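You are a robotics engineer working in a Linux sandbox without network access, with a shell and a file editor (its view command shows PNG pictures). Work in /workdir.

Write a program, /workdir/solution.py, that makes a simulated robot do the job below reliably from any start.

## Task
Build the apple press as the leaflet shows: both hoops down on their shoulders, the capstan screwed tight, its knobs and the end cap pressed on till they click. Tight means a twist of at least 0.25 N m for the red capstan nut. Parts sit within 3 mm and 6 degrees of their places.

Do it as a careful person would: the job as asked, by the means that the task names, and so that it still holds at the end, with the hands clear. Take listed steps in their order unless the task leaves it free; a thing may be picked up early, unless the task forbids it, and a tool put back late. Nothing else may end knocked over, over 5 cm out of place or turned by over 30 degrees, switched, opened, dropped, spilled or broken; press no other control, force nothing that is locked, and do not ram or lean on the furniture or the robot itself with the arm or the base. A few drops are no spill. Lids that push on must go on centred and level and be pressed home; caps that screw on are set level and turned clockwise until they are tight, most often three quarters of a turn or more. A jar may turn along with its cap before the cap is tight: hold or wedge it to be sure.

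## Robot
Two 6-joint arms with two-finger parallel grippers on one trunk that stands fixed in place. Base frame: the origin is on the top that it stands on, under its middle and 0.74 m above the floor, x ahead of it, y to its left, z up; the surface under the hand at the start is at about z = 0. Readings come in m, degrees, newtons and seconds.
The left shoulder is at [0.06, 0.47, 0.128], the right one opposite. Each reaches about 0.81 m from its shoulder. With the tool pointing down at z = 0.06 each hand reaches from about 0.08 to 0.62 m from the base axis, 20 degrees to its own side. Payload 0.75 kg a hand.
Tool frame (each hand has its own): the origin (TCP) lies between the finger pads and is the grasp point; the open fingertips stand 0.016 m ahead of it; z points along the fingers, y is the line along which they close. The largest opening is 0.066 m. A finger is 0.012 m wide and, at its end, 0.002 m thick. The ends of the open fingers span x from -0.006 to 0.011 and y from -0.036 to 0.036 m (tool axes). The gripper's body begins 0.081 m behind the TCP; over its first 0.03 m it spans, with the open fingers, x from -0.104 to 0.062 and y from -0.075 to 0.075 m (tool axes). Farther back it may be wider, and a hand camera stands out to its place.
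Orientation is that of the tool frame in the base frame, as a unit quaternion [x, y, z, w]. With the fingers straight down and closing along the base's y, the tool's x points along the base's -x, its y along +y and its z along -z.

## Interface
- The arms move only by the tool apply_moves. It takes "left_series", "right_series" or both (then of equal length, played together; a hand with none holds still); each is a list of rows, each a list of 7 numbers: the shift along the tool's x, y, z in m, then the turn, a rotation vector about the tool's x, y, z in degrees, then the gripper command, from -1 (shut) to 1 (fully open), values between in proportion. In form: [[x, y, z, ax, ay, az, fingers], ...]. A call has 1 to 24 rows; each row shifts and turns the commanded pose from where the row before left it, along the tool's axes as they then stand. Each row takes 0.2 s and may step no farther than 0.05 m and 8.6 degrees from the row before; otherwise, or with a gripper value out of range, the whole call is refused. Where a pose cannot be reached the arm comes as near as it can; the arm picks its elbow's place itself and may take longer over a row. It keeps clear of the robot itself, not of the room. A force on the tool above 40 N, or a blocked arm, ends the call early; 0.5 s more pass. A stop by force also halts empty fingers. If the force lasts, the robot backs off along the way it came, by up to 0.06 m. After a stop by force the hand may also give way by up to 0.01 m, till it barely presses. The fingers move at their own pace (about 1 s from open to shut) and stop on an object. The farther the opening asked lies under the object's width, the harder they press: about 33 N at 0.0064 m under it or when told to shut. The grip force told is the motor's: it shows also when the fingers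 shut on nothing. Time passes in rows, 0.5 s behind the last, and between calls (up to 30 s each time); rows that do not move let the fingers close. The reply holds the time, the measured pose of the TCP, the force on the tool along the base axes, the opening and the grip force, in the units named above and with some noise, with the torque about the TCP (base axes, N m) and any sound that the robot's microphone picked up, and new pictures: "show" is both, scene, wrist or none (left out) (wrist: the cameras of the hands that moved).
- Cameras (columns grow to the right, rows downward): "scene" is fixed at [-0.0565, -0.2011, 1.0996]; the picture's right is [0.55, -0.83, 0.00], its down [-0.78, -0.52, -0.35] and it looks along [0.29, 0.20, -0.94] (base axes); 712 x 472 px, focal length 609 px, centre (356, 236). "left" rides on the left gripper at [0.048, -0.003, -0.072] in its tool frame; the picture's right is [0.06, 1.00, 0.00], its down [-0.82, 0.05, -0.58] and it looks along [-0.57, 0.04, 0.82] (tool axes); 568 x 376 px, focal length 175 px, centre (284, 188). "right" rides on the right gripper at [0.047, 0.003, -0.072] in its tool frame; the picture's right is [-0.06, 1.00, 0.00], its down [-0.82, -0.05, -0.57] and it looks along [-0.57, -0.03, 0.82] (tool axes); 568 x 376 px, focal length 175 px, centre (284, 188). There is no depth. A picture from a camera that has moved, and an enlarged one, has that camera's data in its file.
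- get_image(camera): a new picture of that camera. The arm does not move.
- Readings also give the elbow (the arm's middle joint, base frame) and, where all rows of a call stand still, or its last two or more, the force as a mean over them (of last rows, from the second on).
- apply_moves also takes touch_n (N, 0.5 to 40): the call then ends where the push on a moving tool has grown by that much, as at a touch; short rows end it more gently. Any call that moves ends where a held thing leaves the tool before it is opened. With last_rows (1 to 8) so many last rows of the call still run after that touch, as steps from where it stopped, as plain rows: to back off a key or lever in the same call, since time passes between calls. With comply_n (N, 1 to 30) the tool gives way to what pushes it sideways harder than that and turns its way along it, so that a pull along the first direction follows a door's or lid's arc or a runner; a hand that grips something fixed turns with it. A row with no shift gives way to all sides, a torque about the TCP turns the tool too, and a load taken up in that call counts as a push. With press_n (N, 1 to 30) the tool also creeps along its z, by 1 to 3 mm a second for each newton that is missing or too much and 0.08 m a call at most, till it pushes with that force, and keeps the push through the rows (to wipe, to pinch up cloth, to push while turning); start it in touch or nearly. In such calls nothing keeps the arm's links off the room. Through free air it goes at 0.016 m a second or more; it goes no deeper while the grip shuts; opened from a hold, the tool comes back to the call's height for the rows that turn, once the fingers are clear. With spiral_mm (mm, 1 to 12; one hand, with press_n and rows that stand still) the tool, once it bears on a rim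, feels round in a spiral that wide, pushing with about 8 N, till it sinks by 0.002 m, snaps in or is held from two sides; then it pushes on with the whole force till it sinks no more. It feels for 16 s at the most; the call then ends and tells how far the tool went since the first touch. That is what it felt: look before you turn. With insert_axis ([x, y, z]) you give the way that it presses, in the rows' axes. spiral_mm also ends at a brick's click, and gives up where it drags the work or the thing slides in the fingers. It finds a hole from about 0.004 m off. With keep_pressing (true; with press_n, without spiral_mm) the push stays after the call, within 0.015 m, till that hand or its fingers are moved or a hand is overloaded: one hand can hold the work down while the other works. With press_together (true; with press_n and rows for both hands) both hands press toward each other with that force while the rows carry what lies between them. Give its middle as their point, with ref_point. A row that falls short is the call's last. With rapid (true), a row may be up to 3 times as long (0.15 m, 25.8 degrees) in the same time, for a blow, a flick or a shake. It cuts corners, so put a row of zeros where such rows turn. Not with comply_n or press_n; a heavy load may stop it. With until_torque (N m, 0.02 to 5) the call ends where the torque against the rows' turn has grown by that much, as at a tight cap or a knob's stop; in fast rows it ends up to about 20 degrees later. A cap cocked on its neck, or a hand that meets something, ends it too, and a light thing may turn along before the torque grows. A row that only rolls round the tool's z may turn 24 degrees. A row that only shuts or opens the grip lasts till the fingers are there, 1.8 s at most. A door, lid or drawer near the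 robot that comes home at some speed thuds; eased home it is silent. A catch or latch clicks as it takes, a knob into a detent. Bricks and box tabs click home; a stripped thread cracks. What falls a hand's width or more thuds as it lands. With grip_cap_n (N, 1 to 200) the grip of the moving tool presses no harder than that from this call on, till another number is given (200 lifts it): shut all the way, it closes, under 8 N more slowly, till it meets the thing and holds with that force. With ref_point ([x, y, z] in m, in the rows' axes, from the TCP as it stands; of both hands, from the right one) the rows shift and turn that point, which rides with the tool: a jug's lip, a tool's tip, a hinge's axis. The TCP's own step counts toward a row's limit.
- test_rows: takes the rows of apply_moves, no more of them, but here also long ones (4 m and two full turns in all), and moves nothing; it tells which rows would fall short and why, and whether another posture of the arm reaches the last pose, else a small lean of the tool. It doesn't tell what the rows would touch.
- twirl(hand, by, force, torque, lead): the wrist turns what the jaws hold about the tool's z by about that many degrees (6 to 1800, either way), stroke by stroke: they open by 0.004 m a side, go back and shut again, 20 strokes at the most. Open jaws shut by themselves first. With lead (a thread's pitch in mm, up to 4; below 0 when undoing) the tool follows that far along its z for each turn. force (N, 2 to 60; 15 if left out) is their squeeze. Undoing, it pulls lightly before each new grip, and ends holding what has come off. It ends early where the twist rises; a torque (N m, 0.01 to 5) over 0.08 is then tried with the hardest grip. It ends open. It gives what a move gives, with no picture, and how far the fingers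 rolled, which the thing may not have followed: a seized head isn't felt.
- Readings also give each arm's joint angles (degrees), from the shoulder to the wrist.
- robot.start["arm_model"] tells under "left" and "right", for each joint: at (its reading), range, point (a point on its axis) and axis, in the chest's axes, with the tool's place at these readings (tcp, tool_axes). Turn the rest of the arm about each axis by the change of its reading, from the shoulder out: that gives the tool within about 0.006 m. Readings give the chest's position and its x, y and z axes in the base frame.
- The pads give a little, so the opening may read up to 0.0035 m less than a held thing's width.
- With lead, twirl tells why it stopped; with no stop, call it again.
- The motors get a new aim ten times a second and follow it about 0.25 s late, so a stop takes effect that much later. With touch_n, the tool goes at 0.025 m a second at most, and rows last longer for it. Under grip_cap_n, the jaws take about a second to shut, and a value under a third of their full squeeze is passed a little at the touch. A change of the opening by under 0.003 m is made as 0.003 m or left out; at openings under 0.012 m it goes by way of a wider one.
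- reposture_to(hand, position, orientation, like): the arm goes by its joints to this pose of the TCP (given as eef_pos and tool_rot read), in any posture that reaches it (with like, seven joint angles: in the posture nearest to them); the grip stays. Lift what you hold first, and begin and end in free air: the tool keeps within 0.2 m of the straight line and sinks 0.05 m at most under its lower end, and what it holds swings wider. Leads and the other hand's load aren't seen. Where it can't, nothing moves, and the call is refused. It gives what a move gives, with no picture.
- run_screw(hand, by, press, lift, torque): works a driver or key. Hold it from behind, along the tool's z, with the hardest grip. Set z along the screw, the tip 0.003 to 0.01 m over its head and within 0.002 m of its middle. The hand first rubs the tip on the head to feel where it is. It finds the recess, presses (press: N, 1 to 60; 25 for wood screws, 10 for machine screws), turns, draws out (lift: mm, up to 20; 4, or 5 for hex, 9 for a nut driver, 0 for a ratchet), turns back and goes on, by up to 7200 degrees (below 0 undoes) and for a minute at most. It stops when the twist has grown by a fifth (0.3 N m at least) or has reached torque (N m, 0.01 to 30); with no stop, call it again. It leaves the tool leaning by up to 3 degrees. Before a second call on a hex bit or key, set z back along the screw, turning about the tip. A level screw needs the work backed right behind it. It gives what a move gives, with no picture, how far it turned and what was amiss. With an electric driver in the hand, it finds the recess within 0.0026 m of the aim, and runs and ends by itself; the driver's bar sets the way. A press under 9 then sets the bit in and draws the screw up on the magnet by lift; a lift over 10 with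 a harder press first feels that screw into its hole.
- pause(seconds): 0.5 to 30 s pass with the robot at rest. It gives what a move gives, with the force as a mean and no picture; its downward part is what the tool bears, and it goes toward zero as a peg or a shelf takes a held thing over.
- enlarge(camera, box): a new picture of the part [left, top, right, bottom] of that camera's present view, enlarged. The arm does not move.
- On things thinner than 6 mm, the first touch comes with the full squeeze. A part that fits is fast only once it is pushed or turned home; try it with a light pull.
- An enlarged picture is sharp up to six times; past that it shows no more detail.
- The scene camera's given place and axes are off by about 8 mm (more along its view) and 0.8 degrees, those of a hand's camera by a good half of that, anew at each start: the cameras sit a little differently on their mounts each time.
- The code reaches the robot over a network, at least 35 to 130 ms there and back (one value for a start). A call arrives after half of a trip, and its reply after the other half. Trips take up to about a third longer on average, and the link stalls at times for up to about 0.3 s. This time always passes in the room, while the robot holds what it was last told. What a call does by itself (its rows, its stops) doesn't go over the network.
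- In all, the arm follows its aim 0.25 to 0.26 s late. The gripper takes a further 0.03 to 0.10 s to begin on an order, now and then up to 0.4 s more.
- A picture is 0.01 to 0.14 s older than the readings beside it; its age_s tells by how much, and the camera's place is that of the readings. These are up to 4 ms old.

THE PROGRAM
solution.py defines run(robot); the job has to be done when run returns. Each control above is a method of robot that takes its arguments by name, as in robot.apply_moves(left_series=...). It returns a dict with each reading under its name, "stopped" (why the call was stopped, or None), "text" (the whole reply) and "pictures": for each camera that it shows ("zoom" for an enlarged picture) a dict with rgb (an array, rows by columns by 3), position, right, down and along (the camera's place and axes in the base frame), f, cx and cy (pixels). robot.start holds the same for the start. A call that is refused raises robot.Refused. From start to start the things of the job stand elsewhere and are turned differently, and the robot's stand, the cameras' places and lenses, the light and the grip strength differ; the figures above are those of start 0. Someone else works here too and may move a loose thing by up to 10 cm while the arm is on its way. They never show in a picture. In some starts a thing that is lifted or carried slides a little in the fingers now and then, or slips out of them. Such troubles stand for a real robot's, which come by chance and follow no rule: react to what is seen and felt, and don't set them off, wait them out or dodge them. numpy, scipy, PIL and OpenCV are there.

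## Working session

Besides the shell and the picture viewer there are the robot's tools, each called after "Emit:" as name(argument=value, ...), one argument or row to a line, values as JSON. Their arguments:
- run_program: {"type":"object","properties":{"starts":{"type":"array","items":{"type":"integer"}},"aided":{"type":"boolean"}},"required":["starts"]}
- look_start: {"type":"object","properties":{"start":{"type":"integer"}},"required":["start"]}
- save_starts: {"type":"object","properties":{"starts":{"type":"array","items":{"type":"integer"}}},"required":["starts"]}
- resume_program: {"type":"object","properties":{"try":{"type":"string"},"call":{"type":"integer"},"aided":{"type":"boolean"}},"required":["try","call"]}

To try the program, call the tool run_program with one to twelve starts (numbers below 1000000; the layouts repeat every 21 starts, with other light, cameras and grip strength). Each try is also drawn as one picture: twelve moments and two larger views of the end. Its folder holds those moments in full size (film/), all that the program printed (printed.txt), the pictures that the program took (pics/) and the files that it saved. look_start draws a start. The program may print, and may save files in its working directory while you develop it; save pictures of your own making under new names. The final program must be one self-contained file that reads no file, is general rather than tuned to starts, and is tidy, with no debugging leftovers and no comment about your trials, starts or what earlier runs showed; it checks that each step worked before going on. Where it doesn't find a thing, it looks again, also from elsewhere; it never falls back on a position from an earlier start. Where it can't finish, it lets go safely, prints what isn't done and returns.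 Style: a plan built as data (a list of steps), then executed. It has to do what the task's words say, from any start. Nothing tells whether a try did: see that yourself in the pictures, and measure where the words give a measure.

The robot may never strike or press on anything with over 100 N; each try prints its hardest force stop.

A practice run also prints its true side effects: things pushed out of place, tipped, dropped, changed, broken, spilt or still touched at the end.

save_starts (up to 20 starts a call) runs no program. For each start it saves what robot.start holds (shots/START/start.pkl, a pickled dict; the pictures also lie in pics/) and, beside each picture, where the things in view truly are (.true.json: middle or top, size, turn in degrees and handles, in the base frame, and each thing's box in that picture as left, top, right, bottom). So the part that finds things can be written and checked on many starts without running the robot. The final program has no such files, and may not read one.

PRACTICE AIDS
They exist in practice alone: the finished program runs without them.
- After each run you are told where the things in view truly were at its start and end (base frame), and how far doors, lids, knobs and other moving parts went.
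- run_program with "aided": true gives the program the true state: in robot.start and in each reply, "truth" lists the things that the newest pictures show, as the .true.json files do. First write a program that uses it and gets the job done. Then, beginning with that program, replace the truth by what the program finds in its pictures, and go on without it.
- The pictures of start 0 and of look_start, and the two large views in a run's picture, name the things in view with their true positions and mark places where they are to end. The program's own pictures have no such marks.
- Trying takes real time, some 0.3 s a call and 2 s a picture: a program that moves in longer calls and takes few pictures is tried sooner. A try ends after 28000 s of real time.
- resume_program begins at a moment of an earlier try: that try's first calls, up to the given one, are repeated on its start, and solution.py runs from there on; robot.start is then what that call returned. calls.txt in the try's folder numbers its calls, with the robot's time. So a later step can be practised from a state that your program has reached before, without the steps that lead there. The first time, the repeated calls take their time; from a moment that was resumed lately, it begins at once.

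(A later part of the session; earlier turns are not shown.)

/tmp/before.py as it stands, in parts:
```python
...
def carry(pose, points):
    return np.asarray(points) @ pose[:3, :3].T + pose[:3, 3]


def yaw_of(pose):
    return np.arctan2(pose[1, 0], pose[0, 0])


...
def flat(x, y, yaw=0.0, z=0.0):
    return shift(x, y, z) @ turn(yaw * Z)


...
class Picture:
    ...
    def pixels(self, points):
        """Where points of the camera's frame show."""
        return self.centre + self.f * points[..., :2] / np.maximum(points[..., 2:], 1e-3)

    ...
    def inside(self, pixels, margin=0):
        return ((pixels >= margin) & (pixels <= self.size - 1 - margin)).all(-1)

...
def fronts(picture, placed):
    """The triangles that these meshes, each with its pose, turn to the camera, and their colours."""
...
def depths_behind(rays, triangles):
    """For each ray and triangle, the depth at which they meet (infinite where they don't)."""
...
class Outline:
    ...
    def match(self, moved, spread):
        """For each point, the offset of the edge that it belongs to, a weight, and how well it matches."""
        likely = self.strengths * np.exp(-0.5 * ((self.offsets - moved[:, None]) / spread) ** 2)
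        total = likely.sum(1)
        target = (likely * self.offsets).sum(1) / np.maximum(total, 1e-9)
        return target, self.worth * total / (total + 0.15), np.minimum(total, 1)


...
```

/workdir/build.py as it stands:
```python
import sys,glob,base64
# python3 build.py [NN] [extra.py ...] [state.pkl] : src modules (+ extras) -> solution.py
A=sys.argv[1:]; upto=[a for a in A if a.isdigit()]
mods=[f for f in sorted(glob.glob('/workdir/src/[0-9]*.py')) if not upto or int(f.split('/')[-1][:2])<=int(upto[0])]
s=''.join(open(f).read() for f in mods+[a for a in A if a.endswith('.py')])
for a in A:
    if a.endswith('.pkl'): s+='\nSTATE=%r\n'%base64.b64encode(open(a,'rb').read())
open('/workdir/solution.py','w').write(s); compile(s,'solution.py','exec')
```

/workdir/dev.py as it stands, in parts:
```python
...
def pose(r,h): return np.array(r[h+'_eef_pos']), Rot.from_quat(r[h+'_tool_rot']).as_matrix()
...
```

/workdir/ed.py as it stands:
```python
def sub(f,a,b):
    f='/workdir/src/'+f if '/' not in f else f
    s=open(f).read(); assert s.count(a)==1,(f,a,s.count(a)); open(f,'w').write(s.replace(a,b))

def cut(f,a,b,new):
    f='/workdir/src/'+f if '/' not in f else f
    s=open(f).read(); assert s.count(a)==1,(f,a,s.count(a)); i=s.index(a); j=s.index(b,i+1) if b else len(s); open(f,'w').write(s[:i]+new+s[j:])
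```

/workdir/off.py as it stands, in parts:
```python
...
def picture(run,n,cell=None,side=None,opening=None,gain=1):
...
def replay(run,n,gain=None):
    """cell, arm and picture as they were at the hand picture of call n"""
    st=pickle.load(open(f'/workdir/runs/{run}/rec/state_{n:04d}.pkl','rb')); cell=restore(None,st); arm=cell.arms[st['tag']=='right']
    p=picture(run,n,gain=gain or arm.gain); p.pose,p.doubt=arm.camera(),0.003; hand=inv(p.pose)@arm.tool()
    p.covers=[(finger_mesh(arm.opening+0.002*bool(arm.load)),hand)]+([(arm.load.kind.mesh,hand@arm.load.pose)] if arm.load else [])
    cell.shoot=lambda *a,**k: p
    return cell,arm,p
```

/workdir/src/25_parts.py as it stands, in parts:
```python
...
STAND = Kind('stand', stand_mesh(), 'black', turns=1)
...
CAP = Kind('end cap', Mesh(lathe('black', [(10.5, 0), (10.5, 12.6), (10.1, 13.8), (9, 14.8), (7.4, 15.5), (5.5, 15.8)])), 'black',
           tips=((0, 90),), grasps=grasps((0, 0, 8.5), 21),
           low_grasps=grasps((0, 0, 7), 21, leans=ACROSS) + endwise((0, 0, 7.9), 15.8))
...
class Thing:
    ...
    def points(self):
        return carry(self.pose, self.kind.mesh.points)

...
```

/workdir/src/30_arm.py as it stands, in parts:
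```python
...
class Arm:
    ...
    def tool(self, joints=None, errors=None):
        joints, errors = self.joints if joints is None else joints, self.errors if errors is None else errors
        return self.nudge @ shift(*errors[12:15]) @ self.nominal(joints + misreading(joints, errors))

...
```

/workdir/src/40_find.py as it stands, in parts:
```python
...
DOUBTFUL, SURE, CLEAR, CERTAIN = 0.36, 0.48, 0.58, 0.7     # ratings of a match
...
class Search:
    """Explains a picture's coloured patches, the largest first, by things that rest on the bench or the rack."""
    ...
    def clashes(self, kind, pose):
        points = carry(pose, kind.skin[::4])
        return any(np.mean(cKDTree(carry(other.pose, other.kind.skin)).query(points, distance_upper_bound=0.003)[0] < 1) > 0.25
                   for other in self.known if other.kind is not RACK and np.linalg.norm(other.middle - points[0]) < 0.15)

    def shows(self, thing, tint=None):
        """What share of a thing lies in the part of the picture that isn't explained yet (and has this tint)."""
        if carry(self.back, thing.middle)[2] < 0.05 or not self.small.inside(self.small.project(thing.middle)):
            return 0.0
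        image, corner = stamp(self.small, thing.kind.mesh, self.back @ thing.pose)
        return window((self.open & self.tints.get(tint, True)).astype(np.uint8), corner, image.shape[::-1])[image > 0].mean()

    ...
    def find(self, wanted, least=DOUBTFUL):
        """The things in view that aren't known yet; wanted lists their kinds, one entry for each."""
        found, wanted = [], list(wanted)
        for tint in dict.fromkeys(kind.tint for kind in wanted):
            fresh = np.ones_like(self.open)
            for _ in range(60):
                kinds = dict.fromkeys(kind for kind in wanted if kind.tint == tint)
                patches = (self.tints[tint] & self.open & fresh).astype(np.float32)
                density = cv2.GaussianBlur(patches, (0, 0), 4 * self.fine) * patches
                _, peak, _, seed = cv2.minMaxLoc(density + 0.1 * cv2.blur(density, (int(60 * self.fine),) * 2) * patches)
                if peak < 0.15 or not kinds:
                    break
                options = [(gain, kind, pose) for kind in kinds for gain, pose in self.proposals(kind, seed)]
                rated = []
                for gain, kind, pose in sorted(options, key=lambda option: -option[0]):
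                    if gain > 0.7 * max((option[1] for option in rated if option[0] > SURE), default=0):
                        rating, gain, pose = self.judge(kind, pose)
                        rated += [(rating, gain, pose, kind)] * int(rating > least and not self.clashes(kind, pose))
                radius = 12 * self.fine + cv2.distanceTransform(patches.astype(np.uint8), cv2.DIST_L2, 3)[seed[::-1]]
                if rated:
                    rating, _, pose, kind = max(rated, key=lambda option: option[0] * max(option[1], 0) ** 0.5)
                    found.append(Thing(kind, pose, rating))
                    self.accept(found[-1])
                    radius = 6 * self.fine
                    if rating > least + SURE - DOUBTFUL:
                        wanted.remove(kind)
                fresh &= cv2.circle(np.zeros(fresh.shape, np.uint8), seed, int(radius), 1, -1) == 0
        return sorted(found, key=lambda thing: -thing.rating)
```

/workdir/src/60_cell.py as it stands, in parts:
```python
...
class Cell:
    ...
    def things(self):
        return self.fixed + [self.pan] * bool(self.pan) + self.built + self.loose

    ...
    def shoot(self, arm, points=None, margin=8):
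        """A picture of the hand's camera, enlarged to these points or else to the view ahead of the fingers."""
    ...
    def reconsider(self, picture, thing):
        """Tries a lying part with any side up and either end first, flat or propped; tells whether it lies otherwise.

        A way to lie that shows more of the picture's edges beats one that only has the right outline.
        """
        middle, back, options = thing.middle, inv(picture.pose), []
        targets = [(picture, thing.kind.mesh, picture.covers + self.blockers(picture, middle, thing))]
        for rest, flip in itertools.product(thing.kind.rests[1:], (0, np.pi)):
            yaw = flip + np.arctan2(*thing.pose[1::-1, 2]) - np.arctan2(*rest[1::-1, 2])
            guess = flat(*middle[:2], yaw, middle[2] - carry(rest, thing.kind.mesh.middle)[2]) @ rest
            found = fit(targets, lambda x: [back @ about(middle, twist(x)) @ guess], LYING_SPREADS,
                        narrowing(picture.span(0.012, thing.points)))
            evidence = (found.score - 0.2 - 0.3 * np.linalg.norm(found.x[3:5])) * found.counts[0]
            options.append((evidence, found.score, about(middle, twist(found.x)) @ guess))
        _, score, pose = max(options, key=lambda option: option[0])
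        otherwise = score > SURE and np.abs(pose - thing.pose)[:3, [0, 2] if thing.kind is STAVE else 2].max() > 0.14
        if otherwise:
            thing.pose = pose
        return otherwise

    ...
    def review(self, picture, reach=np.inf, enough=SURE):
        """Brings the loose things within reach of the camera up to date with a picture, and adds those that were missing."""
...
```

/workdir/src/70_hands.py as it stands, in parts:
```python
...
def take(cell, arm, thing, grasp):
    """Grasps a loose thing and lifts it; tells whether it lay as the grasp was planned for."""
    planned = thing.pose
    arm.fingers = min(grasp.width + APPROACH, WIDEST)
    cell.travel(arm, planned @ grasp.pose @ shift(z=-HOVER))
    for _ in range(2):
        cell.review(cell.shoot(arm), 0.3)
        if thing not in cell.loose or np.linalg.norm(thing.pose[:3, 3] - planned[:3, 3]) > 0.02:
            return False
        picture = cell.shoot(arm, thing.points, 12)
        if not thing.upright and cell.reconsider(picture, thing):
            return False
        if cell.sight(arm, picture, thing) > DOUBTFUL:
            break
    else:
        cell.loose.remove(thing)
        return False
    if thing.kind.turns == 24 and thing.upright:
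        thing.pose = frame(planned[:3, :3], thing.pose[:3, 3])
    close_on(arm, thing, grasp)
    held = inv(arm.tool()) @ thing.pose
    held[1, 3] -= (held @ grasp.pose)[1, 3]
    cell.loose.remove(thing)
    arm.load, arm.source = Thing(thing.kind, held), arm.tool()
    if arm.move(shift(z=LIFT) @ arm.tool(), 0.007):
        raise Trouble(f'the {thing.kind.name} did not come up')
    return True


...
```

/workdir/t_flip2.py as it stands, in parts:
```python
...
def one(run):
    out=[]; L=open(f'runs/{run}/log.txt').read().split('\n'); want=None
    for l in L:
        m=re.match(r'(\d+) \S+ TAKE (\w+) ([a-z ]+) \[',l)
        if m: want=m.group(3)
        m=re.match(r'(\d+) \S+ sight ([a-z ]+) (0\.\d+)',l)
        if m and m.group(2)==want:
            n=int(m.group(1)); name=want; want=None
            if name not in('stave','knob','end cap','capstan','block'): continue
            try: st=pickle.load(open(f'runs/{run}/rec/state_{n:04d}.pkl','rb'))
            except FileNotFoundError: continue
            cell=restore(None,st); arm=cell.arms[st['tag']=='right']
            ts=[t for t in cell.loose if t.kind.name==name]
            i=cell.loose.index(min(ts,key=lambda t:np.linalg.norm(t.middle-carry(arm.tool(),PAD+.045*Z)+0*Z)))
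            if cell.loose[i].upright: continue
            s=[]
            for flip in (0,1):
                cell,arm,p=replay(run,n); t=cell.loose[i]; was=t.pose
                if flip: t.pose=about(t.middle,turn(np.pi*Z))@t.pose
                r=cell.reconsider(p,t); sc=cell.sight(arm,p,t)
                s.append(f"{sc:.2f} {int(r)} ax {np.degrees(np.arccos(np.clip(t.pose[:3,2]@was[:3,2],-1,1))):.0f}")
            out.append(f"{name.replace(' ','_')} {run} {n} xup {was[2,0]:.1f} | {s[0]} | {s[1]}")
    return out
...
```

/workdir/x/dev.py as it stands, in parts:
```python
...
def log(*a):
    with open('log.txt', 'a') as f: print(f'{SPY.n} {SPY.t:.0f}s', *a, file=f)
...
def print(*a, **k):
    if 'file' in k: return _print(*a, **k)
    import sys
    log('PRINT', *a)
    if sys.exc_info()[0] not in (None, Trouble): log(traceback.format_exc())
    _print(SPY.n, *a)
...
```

View /tmp/fx.png

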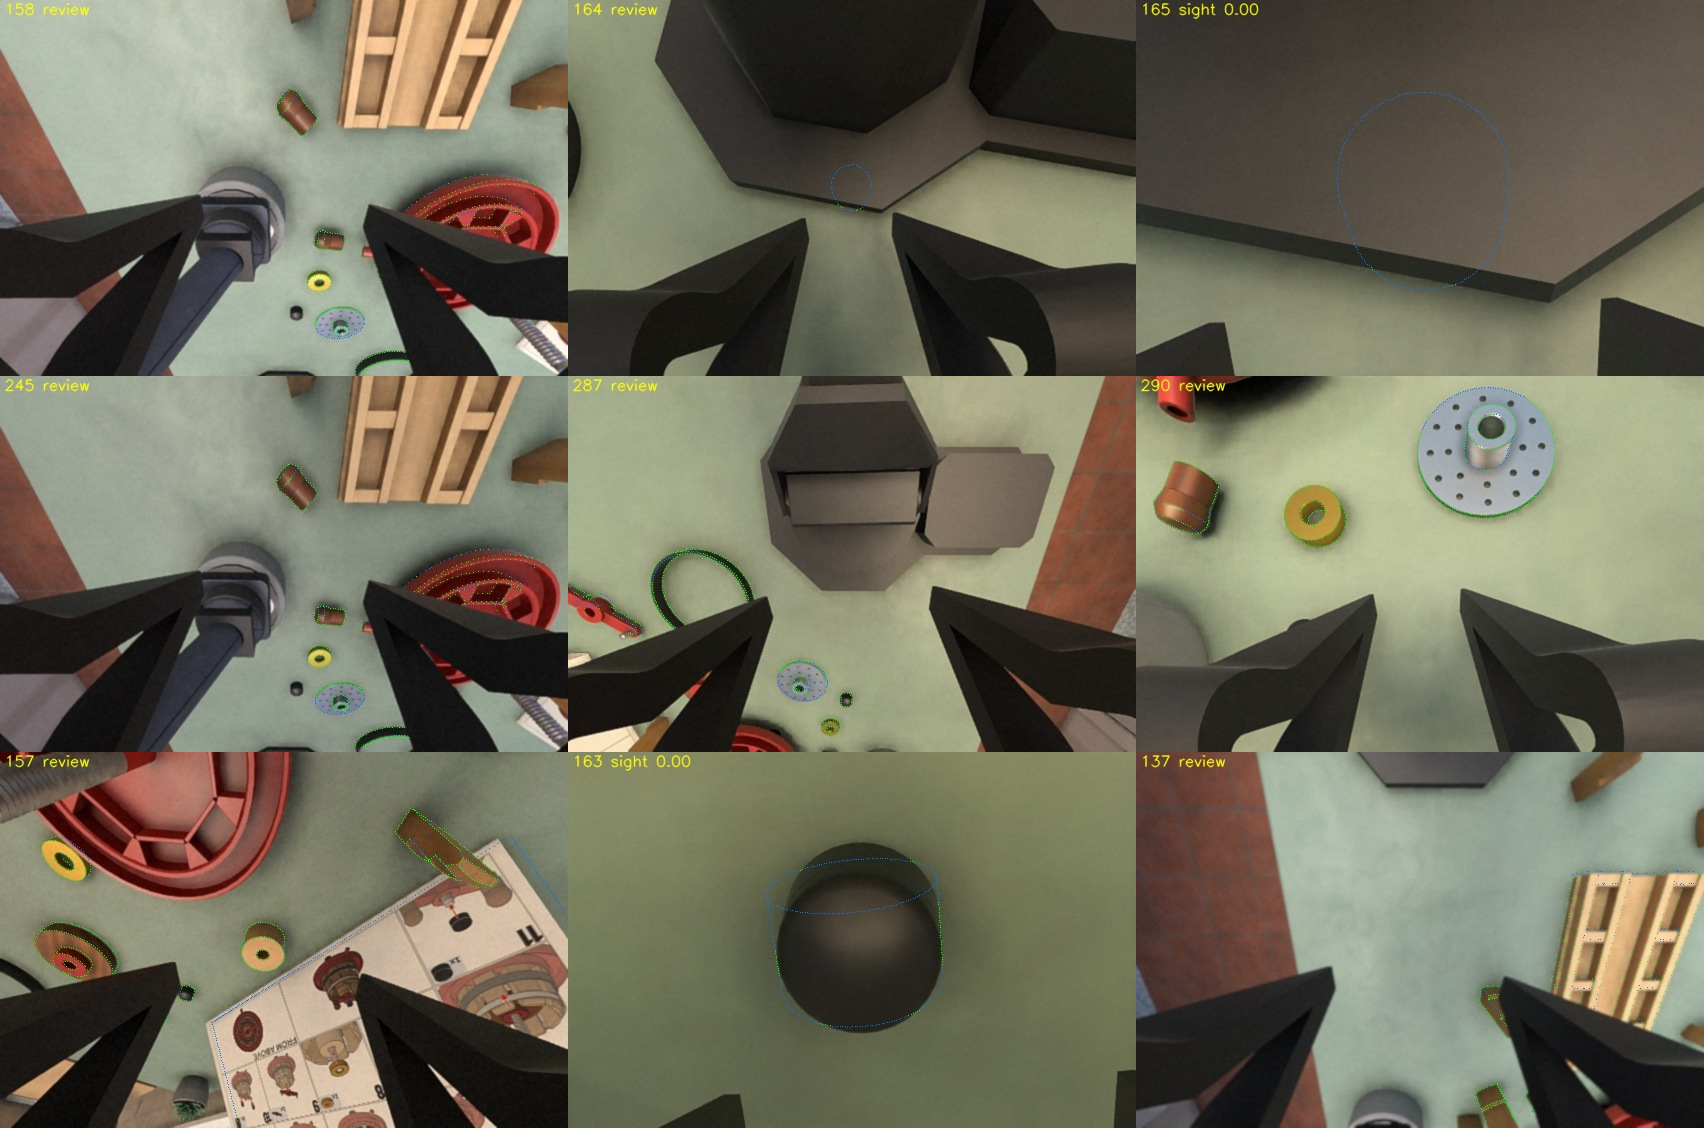

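```bash
cd /workdir && python3 - <<'E'
from ed import sub
f='src/40_find.py'
sub(f,'''    def shows(self, thing, tint=None):''','''    def shadow(self, kind, pose, rating):
        """Whether what looks like the end cap may be a shadow or a bit of the robot, which are just as dark and plain."""
        middle = carry(self.back @ pose, kind.mesh.middle)
        robot = depths_behind(middle[None] / middle[2], fronts(self.picture, [(STAND.mesh, self.back)])[0]).min()
        return kind is CAP and (rating < CLEAR or robot < middle[2] or not self.picture.inside(self.picture.pixels(middle), 5))

    def shows(self, thing, tint=None):''')
sub(f,'''                        rated += [(rating, gain, pose, kind)] * int(rating > least and not self.clashes(kind, pose))
''','''                        if rating > least and not self.clashes(kind, pose) and not self.shadow(kind, pose, rating):
                            rated.append((rating, gain, pose, kind))
''')
sub('src/70_hands.py','''        cell.loose.remove(thing)
        return False
''','''        cell.loose.remove(thing)
        cell.review(cell.shoot(arm), 0.3)
        return False
''')
E
python3 build.py && python3 lint.py; cat > t_cap.py <<'E'
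from off import *
import sys,re,time
from multiprocessing import Pool
def one(a):
    run,n=a
    cell,arm,p=replay(run,n); known=[t for t in cell.things() if t.kind is not CAP]; out=[]
    for new in (0,1):
        S=Search(p,known)
        if not new: S.shadow=lambda *a: False
        t=time.time(); f=S.find([CAP]); out.append(' '.join(f'{t.rating:.2f}@{t.middle[0]*1000:.0f},{t.middle[1]*1000:.0f}{"S" if t.upright else "L"}' for t in f[:2])+f' ({time.time()-t:.0f}s)'*(time.time()-t>4))
    return f'{run[9:]} {n}: {out[0]} => {out[1]}' if any(out) else None
jobs=[]
for run in ('062_start111','062_start1052','062_start1006'):
    ns=[int(l.split()[0]) for l in open(f'runs/{run}/log.txt') if ' review:' in l]
    jobs+=[(run,n) for n in ns if os.path.exists(f'runs/{run}/rec/state_{n:04d}.pkl')]
with Pool(2) as P: print(' | '.join(l for l in P.map(one,jobs) if l))
E
time OMP_NUM_THREADS=1 python3 t_cap.py
```

```text
2334 lines; longest [129, 129, 129, 129, 130, 130, 130, 130] 0
111 107: 0.44@626,-542L =>  | 111 112: 0.40@259,44S 0.36@234,37S =>  | 111 115: 0.57@-33,-11L 0.41@-1,-9L =>  | 111 121: 0.42@317,8S 0.39@326,-12S =>  | 111 124: 0.63@20,-376S 0.44@11,-59L => 0.85@63,-171L | 111 149: 0.57@-39,-12L 0.45@-11,-12S =>  | 111 155: 0.39@319,5S =>  | 111 158: 0.93@32,-376S 0.44@12,-59L => 0.84@63,-171L | 111 190: 0.54@-11,-7L =>  | 111 196: 0.37@317,7S =>  | 111 199: 0.84@31,-378S 0.45@12,-58L => 0.87@63,-171L | 111 231: 0.41@639,-165L 0.40@620,-531L =>  | 111 236: 0.53@-1,-15S =>  | 111 242: 0.42@316,6S 0.40@327,-13S =>  | 111 245: 0.88@52,-370L 0.46@12,-61L => 0.83@63,-172L | 111 287: 0.86@65,-176L => 0.86@65,-176L | 111 313: 0.97@20,-113S => 0.97@20,-113S | 111 316: 0.96@20,-113S => 0.96@20,-113S | 1052 103: 0.41@380,149S =>  | 1052 106: 0.56@188,3L =>  | 1052 109: 0.47@708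,-392S 0.44@217,-101L =>  | 1052 131: 0.36@380,-2S =>  | 1052 136: 0.38@404,144L =>  | 1052 139: 0.47@680,-417L 0.41@703,-395S =>  | 1052 142: 0.42@335,153S =>  | 1052 145: 0.41@67,416L =>  | 1052 148: 0.49@-0,-38L 0.40@-45,-6L =>  | 1052 151: 0.50@417,124S =>  | 1052 154: 0.51@-5,-8S 0.40@16,381L =>  | 1052 157: 0.76@504,-131L 0.44@682,-409L => 0.76@504,-131L | 1052 162: 0.96@506,-137S => 0.96@506,-137S | 1052 164: 0.96@506,-137S => 0.96@506,-137S | 1052 192: 0.45@401,145L 0.43@419,129S =>  | 1052 195: 0.45@698,-383L 0.44@680,-410L =>  | 1052 204: 0.48@-8,25S 0.45@-38,25S =>  | 1052 207: 0.41@394,139S 0.39@435,96S =>  | 1052 210: 0.49@-14,-10S 0.43@17,379L =>  | 1052 215: 0.97@505,-135S 0.36@686,-425L => 0.97@505,-135S | 1052 218: 0.97@507,-136S => 0.97@507,-136S | 1006 109: 0.51@-12,-11L =>  | 1006 134: 0.50@341,35S =>  | 1006 137: 0.65@-23,-13L =>  | 1006 146: 0.44@279,-16S 0.42@147,-98L =>  | 1006 152: 0.78@148,-97L => 0.78@148,-97L | 1006 155: 0.94@150,-100S => 0.94@150,-100S | 1006 162: 0.97@150,-101S => 0.97@150,-101S | 1006 164: 0.97@150,-101S => 0.97@150,-101S | 1006 188: 0.96@150,-99S => 0.96@150,-99S | 1006 193: 0.53@-8,-17S =>  | 1006 199: 0.36@683,14L =>  | 1006 205: 0.48@288,-1S 0.47@23,-41L =>  | 1006 211: 0.98@149,-100S => 0.98@149,-100S
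real	0m24.323s
user	0m44.687s
sys	0m1.159s
```

```bash
cd /workdir && cat > t_rec.py <<'E'
from off import *
import sys,re
from multiprocessing import Pool
def one(a):
    run,n,name=a
    cell,arm,p=replay(run,n)
    thing=min((t for t in cell.loose if t.kind.name==name and not t.upright),key=lambda t:np.linalg.norm(t.middle-arm.tool()[:3,3]))
    r=cell.reconsider(p,thing)
    return f'{run} {n} {name} {r} zup {thing.pose[2,2]:.2f} at {(thing.middle*1000).round()}'
jobs=[]
for f in sorted(glob.glob('runs/05[7]_*/log.txt')+glob.glob('runs/062*/log.txt')):
    for l in open(f):
        m=re.match(r'(\d+) \d+s reconsider (.*?) (True|False)',l)
        if m: jobs.append((f.split('/')[1],int(m[1]),m[2]))
with Pool(2) as P: print('\n'.join(P.map(one,jobs)))
E
OMP_NUM_THREADS=1 python3 t_rec.py > /tmp/r_old.txt; python3 - <<'E'
from ed import sub
f='src/60_cell.py'
sub(f,'''"""Tries a lying part with any side up and either end first, flat or propped; tells whether it lies otherwise.
''','''"""Tries a part that seems to lie with any side up and either end first, flat or propped; tells if it rests otherwise.
''')
sub(f,"itertools.product(thing.kind.rests[1:], (0, np.pi))","itertools.product(thing.kind.rests, (0, np.pi))")
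sub(f,'''        if otherwise:
            thing.pose = pose
''','''        if otherwise:
            thing.pose = pose if pose[2, 2] < 0.9 else flat(*pose[:2, 3], yaw_of(pose), thing.points[:, 2].min())
''')
E
python3 build.py && python3 lint.py; OMP_NUM_THREADS=1 python3 t_rec.py > /tmp/r_new.txt; wc -l /tmp/r_old.txt; awk '{print $3}' /tmp/r_old.txt | sort | uniq -c; diff /tmp/r_old.txt /tmp/r_new.txt; grep -n "def upright" -A3 src/25_parts.py
```

```text
2334 lines; longest [129, 129, 129, 129, 130, 130, 130, 130] 0
36 /tmp/r_old.txt
      5 end
     26 knob
      5 stave
32,36c32,36
< 062_start1006 156 end cap True zup 0.30 at [149. -98.   8.]
< 062_start1006 163 end cap False zup 0.30 at [ 148. -100.    8.]
< 062_start1006 165 end cap False zup 0.30 at [ 148. -100.    8.]
< 062_start1052 163 end cap False zup 0.00 at [ 506. -137.   11.]
< 062_start1052 165 end cap False zup 0.00 at [ 506. -138.   11.]
---
> 062_start1006 156 end cap True zup 1.00 at [ 150. -100.    8.]
> 062_start1006 163 end cap True zup 1.00 at [ 149. -101.    4.]
> 062_start1006 165 end cap True zup 1.00 at [ 149. -101.    4.]
> 062_start1052 163 end cap True zup 1.00 at [ 507. -137.    8.]
> 062_start1052 165 end cap True zup 1.00 at [ 507. -137.    8.]
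185:    def upright(self):
186-        return self.pose[2, 2] > 0.9
```

```bash
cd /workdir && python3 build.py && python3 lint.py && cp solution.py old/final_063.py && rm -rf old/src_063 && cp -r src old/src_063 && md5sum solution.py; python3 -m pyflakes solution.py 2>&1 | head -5
```

```text
2334 lines; longest [129, 129, 129, 129, 130, 130, 130, 130] 0
0c8ac89efcc8087bf3adcc91b48d6456  solution.py
python3.13: No module named pyflakes
```

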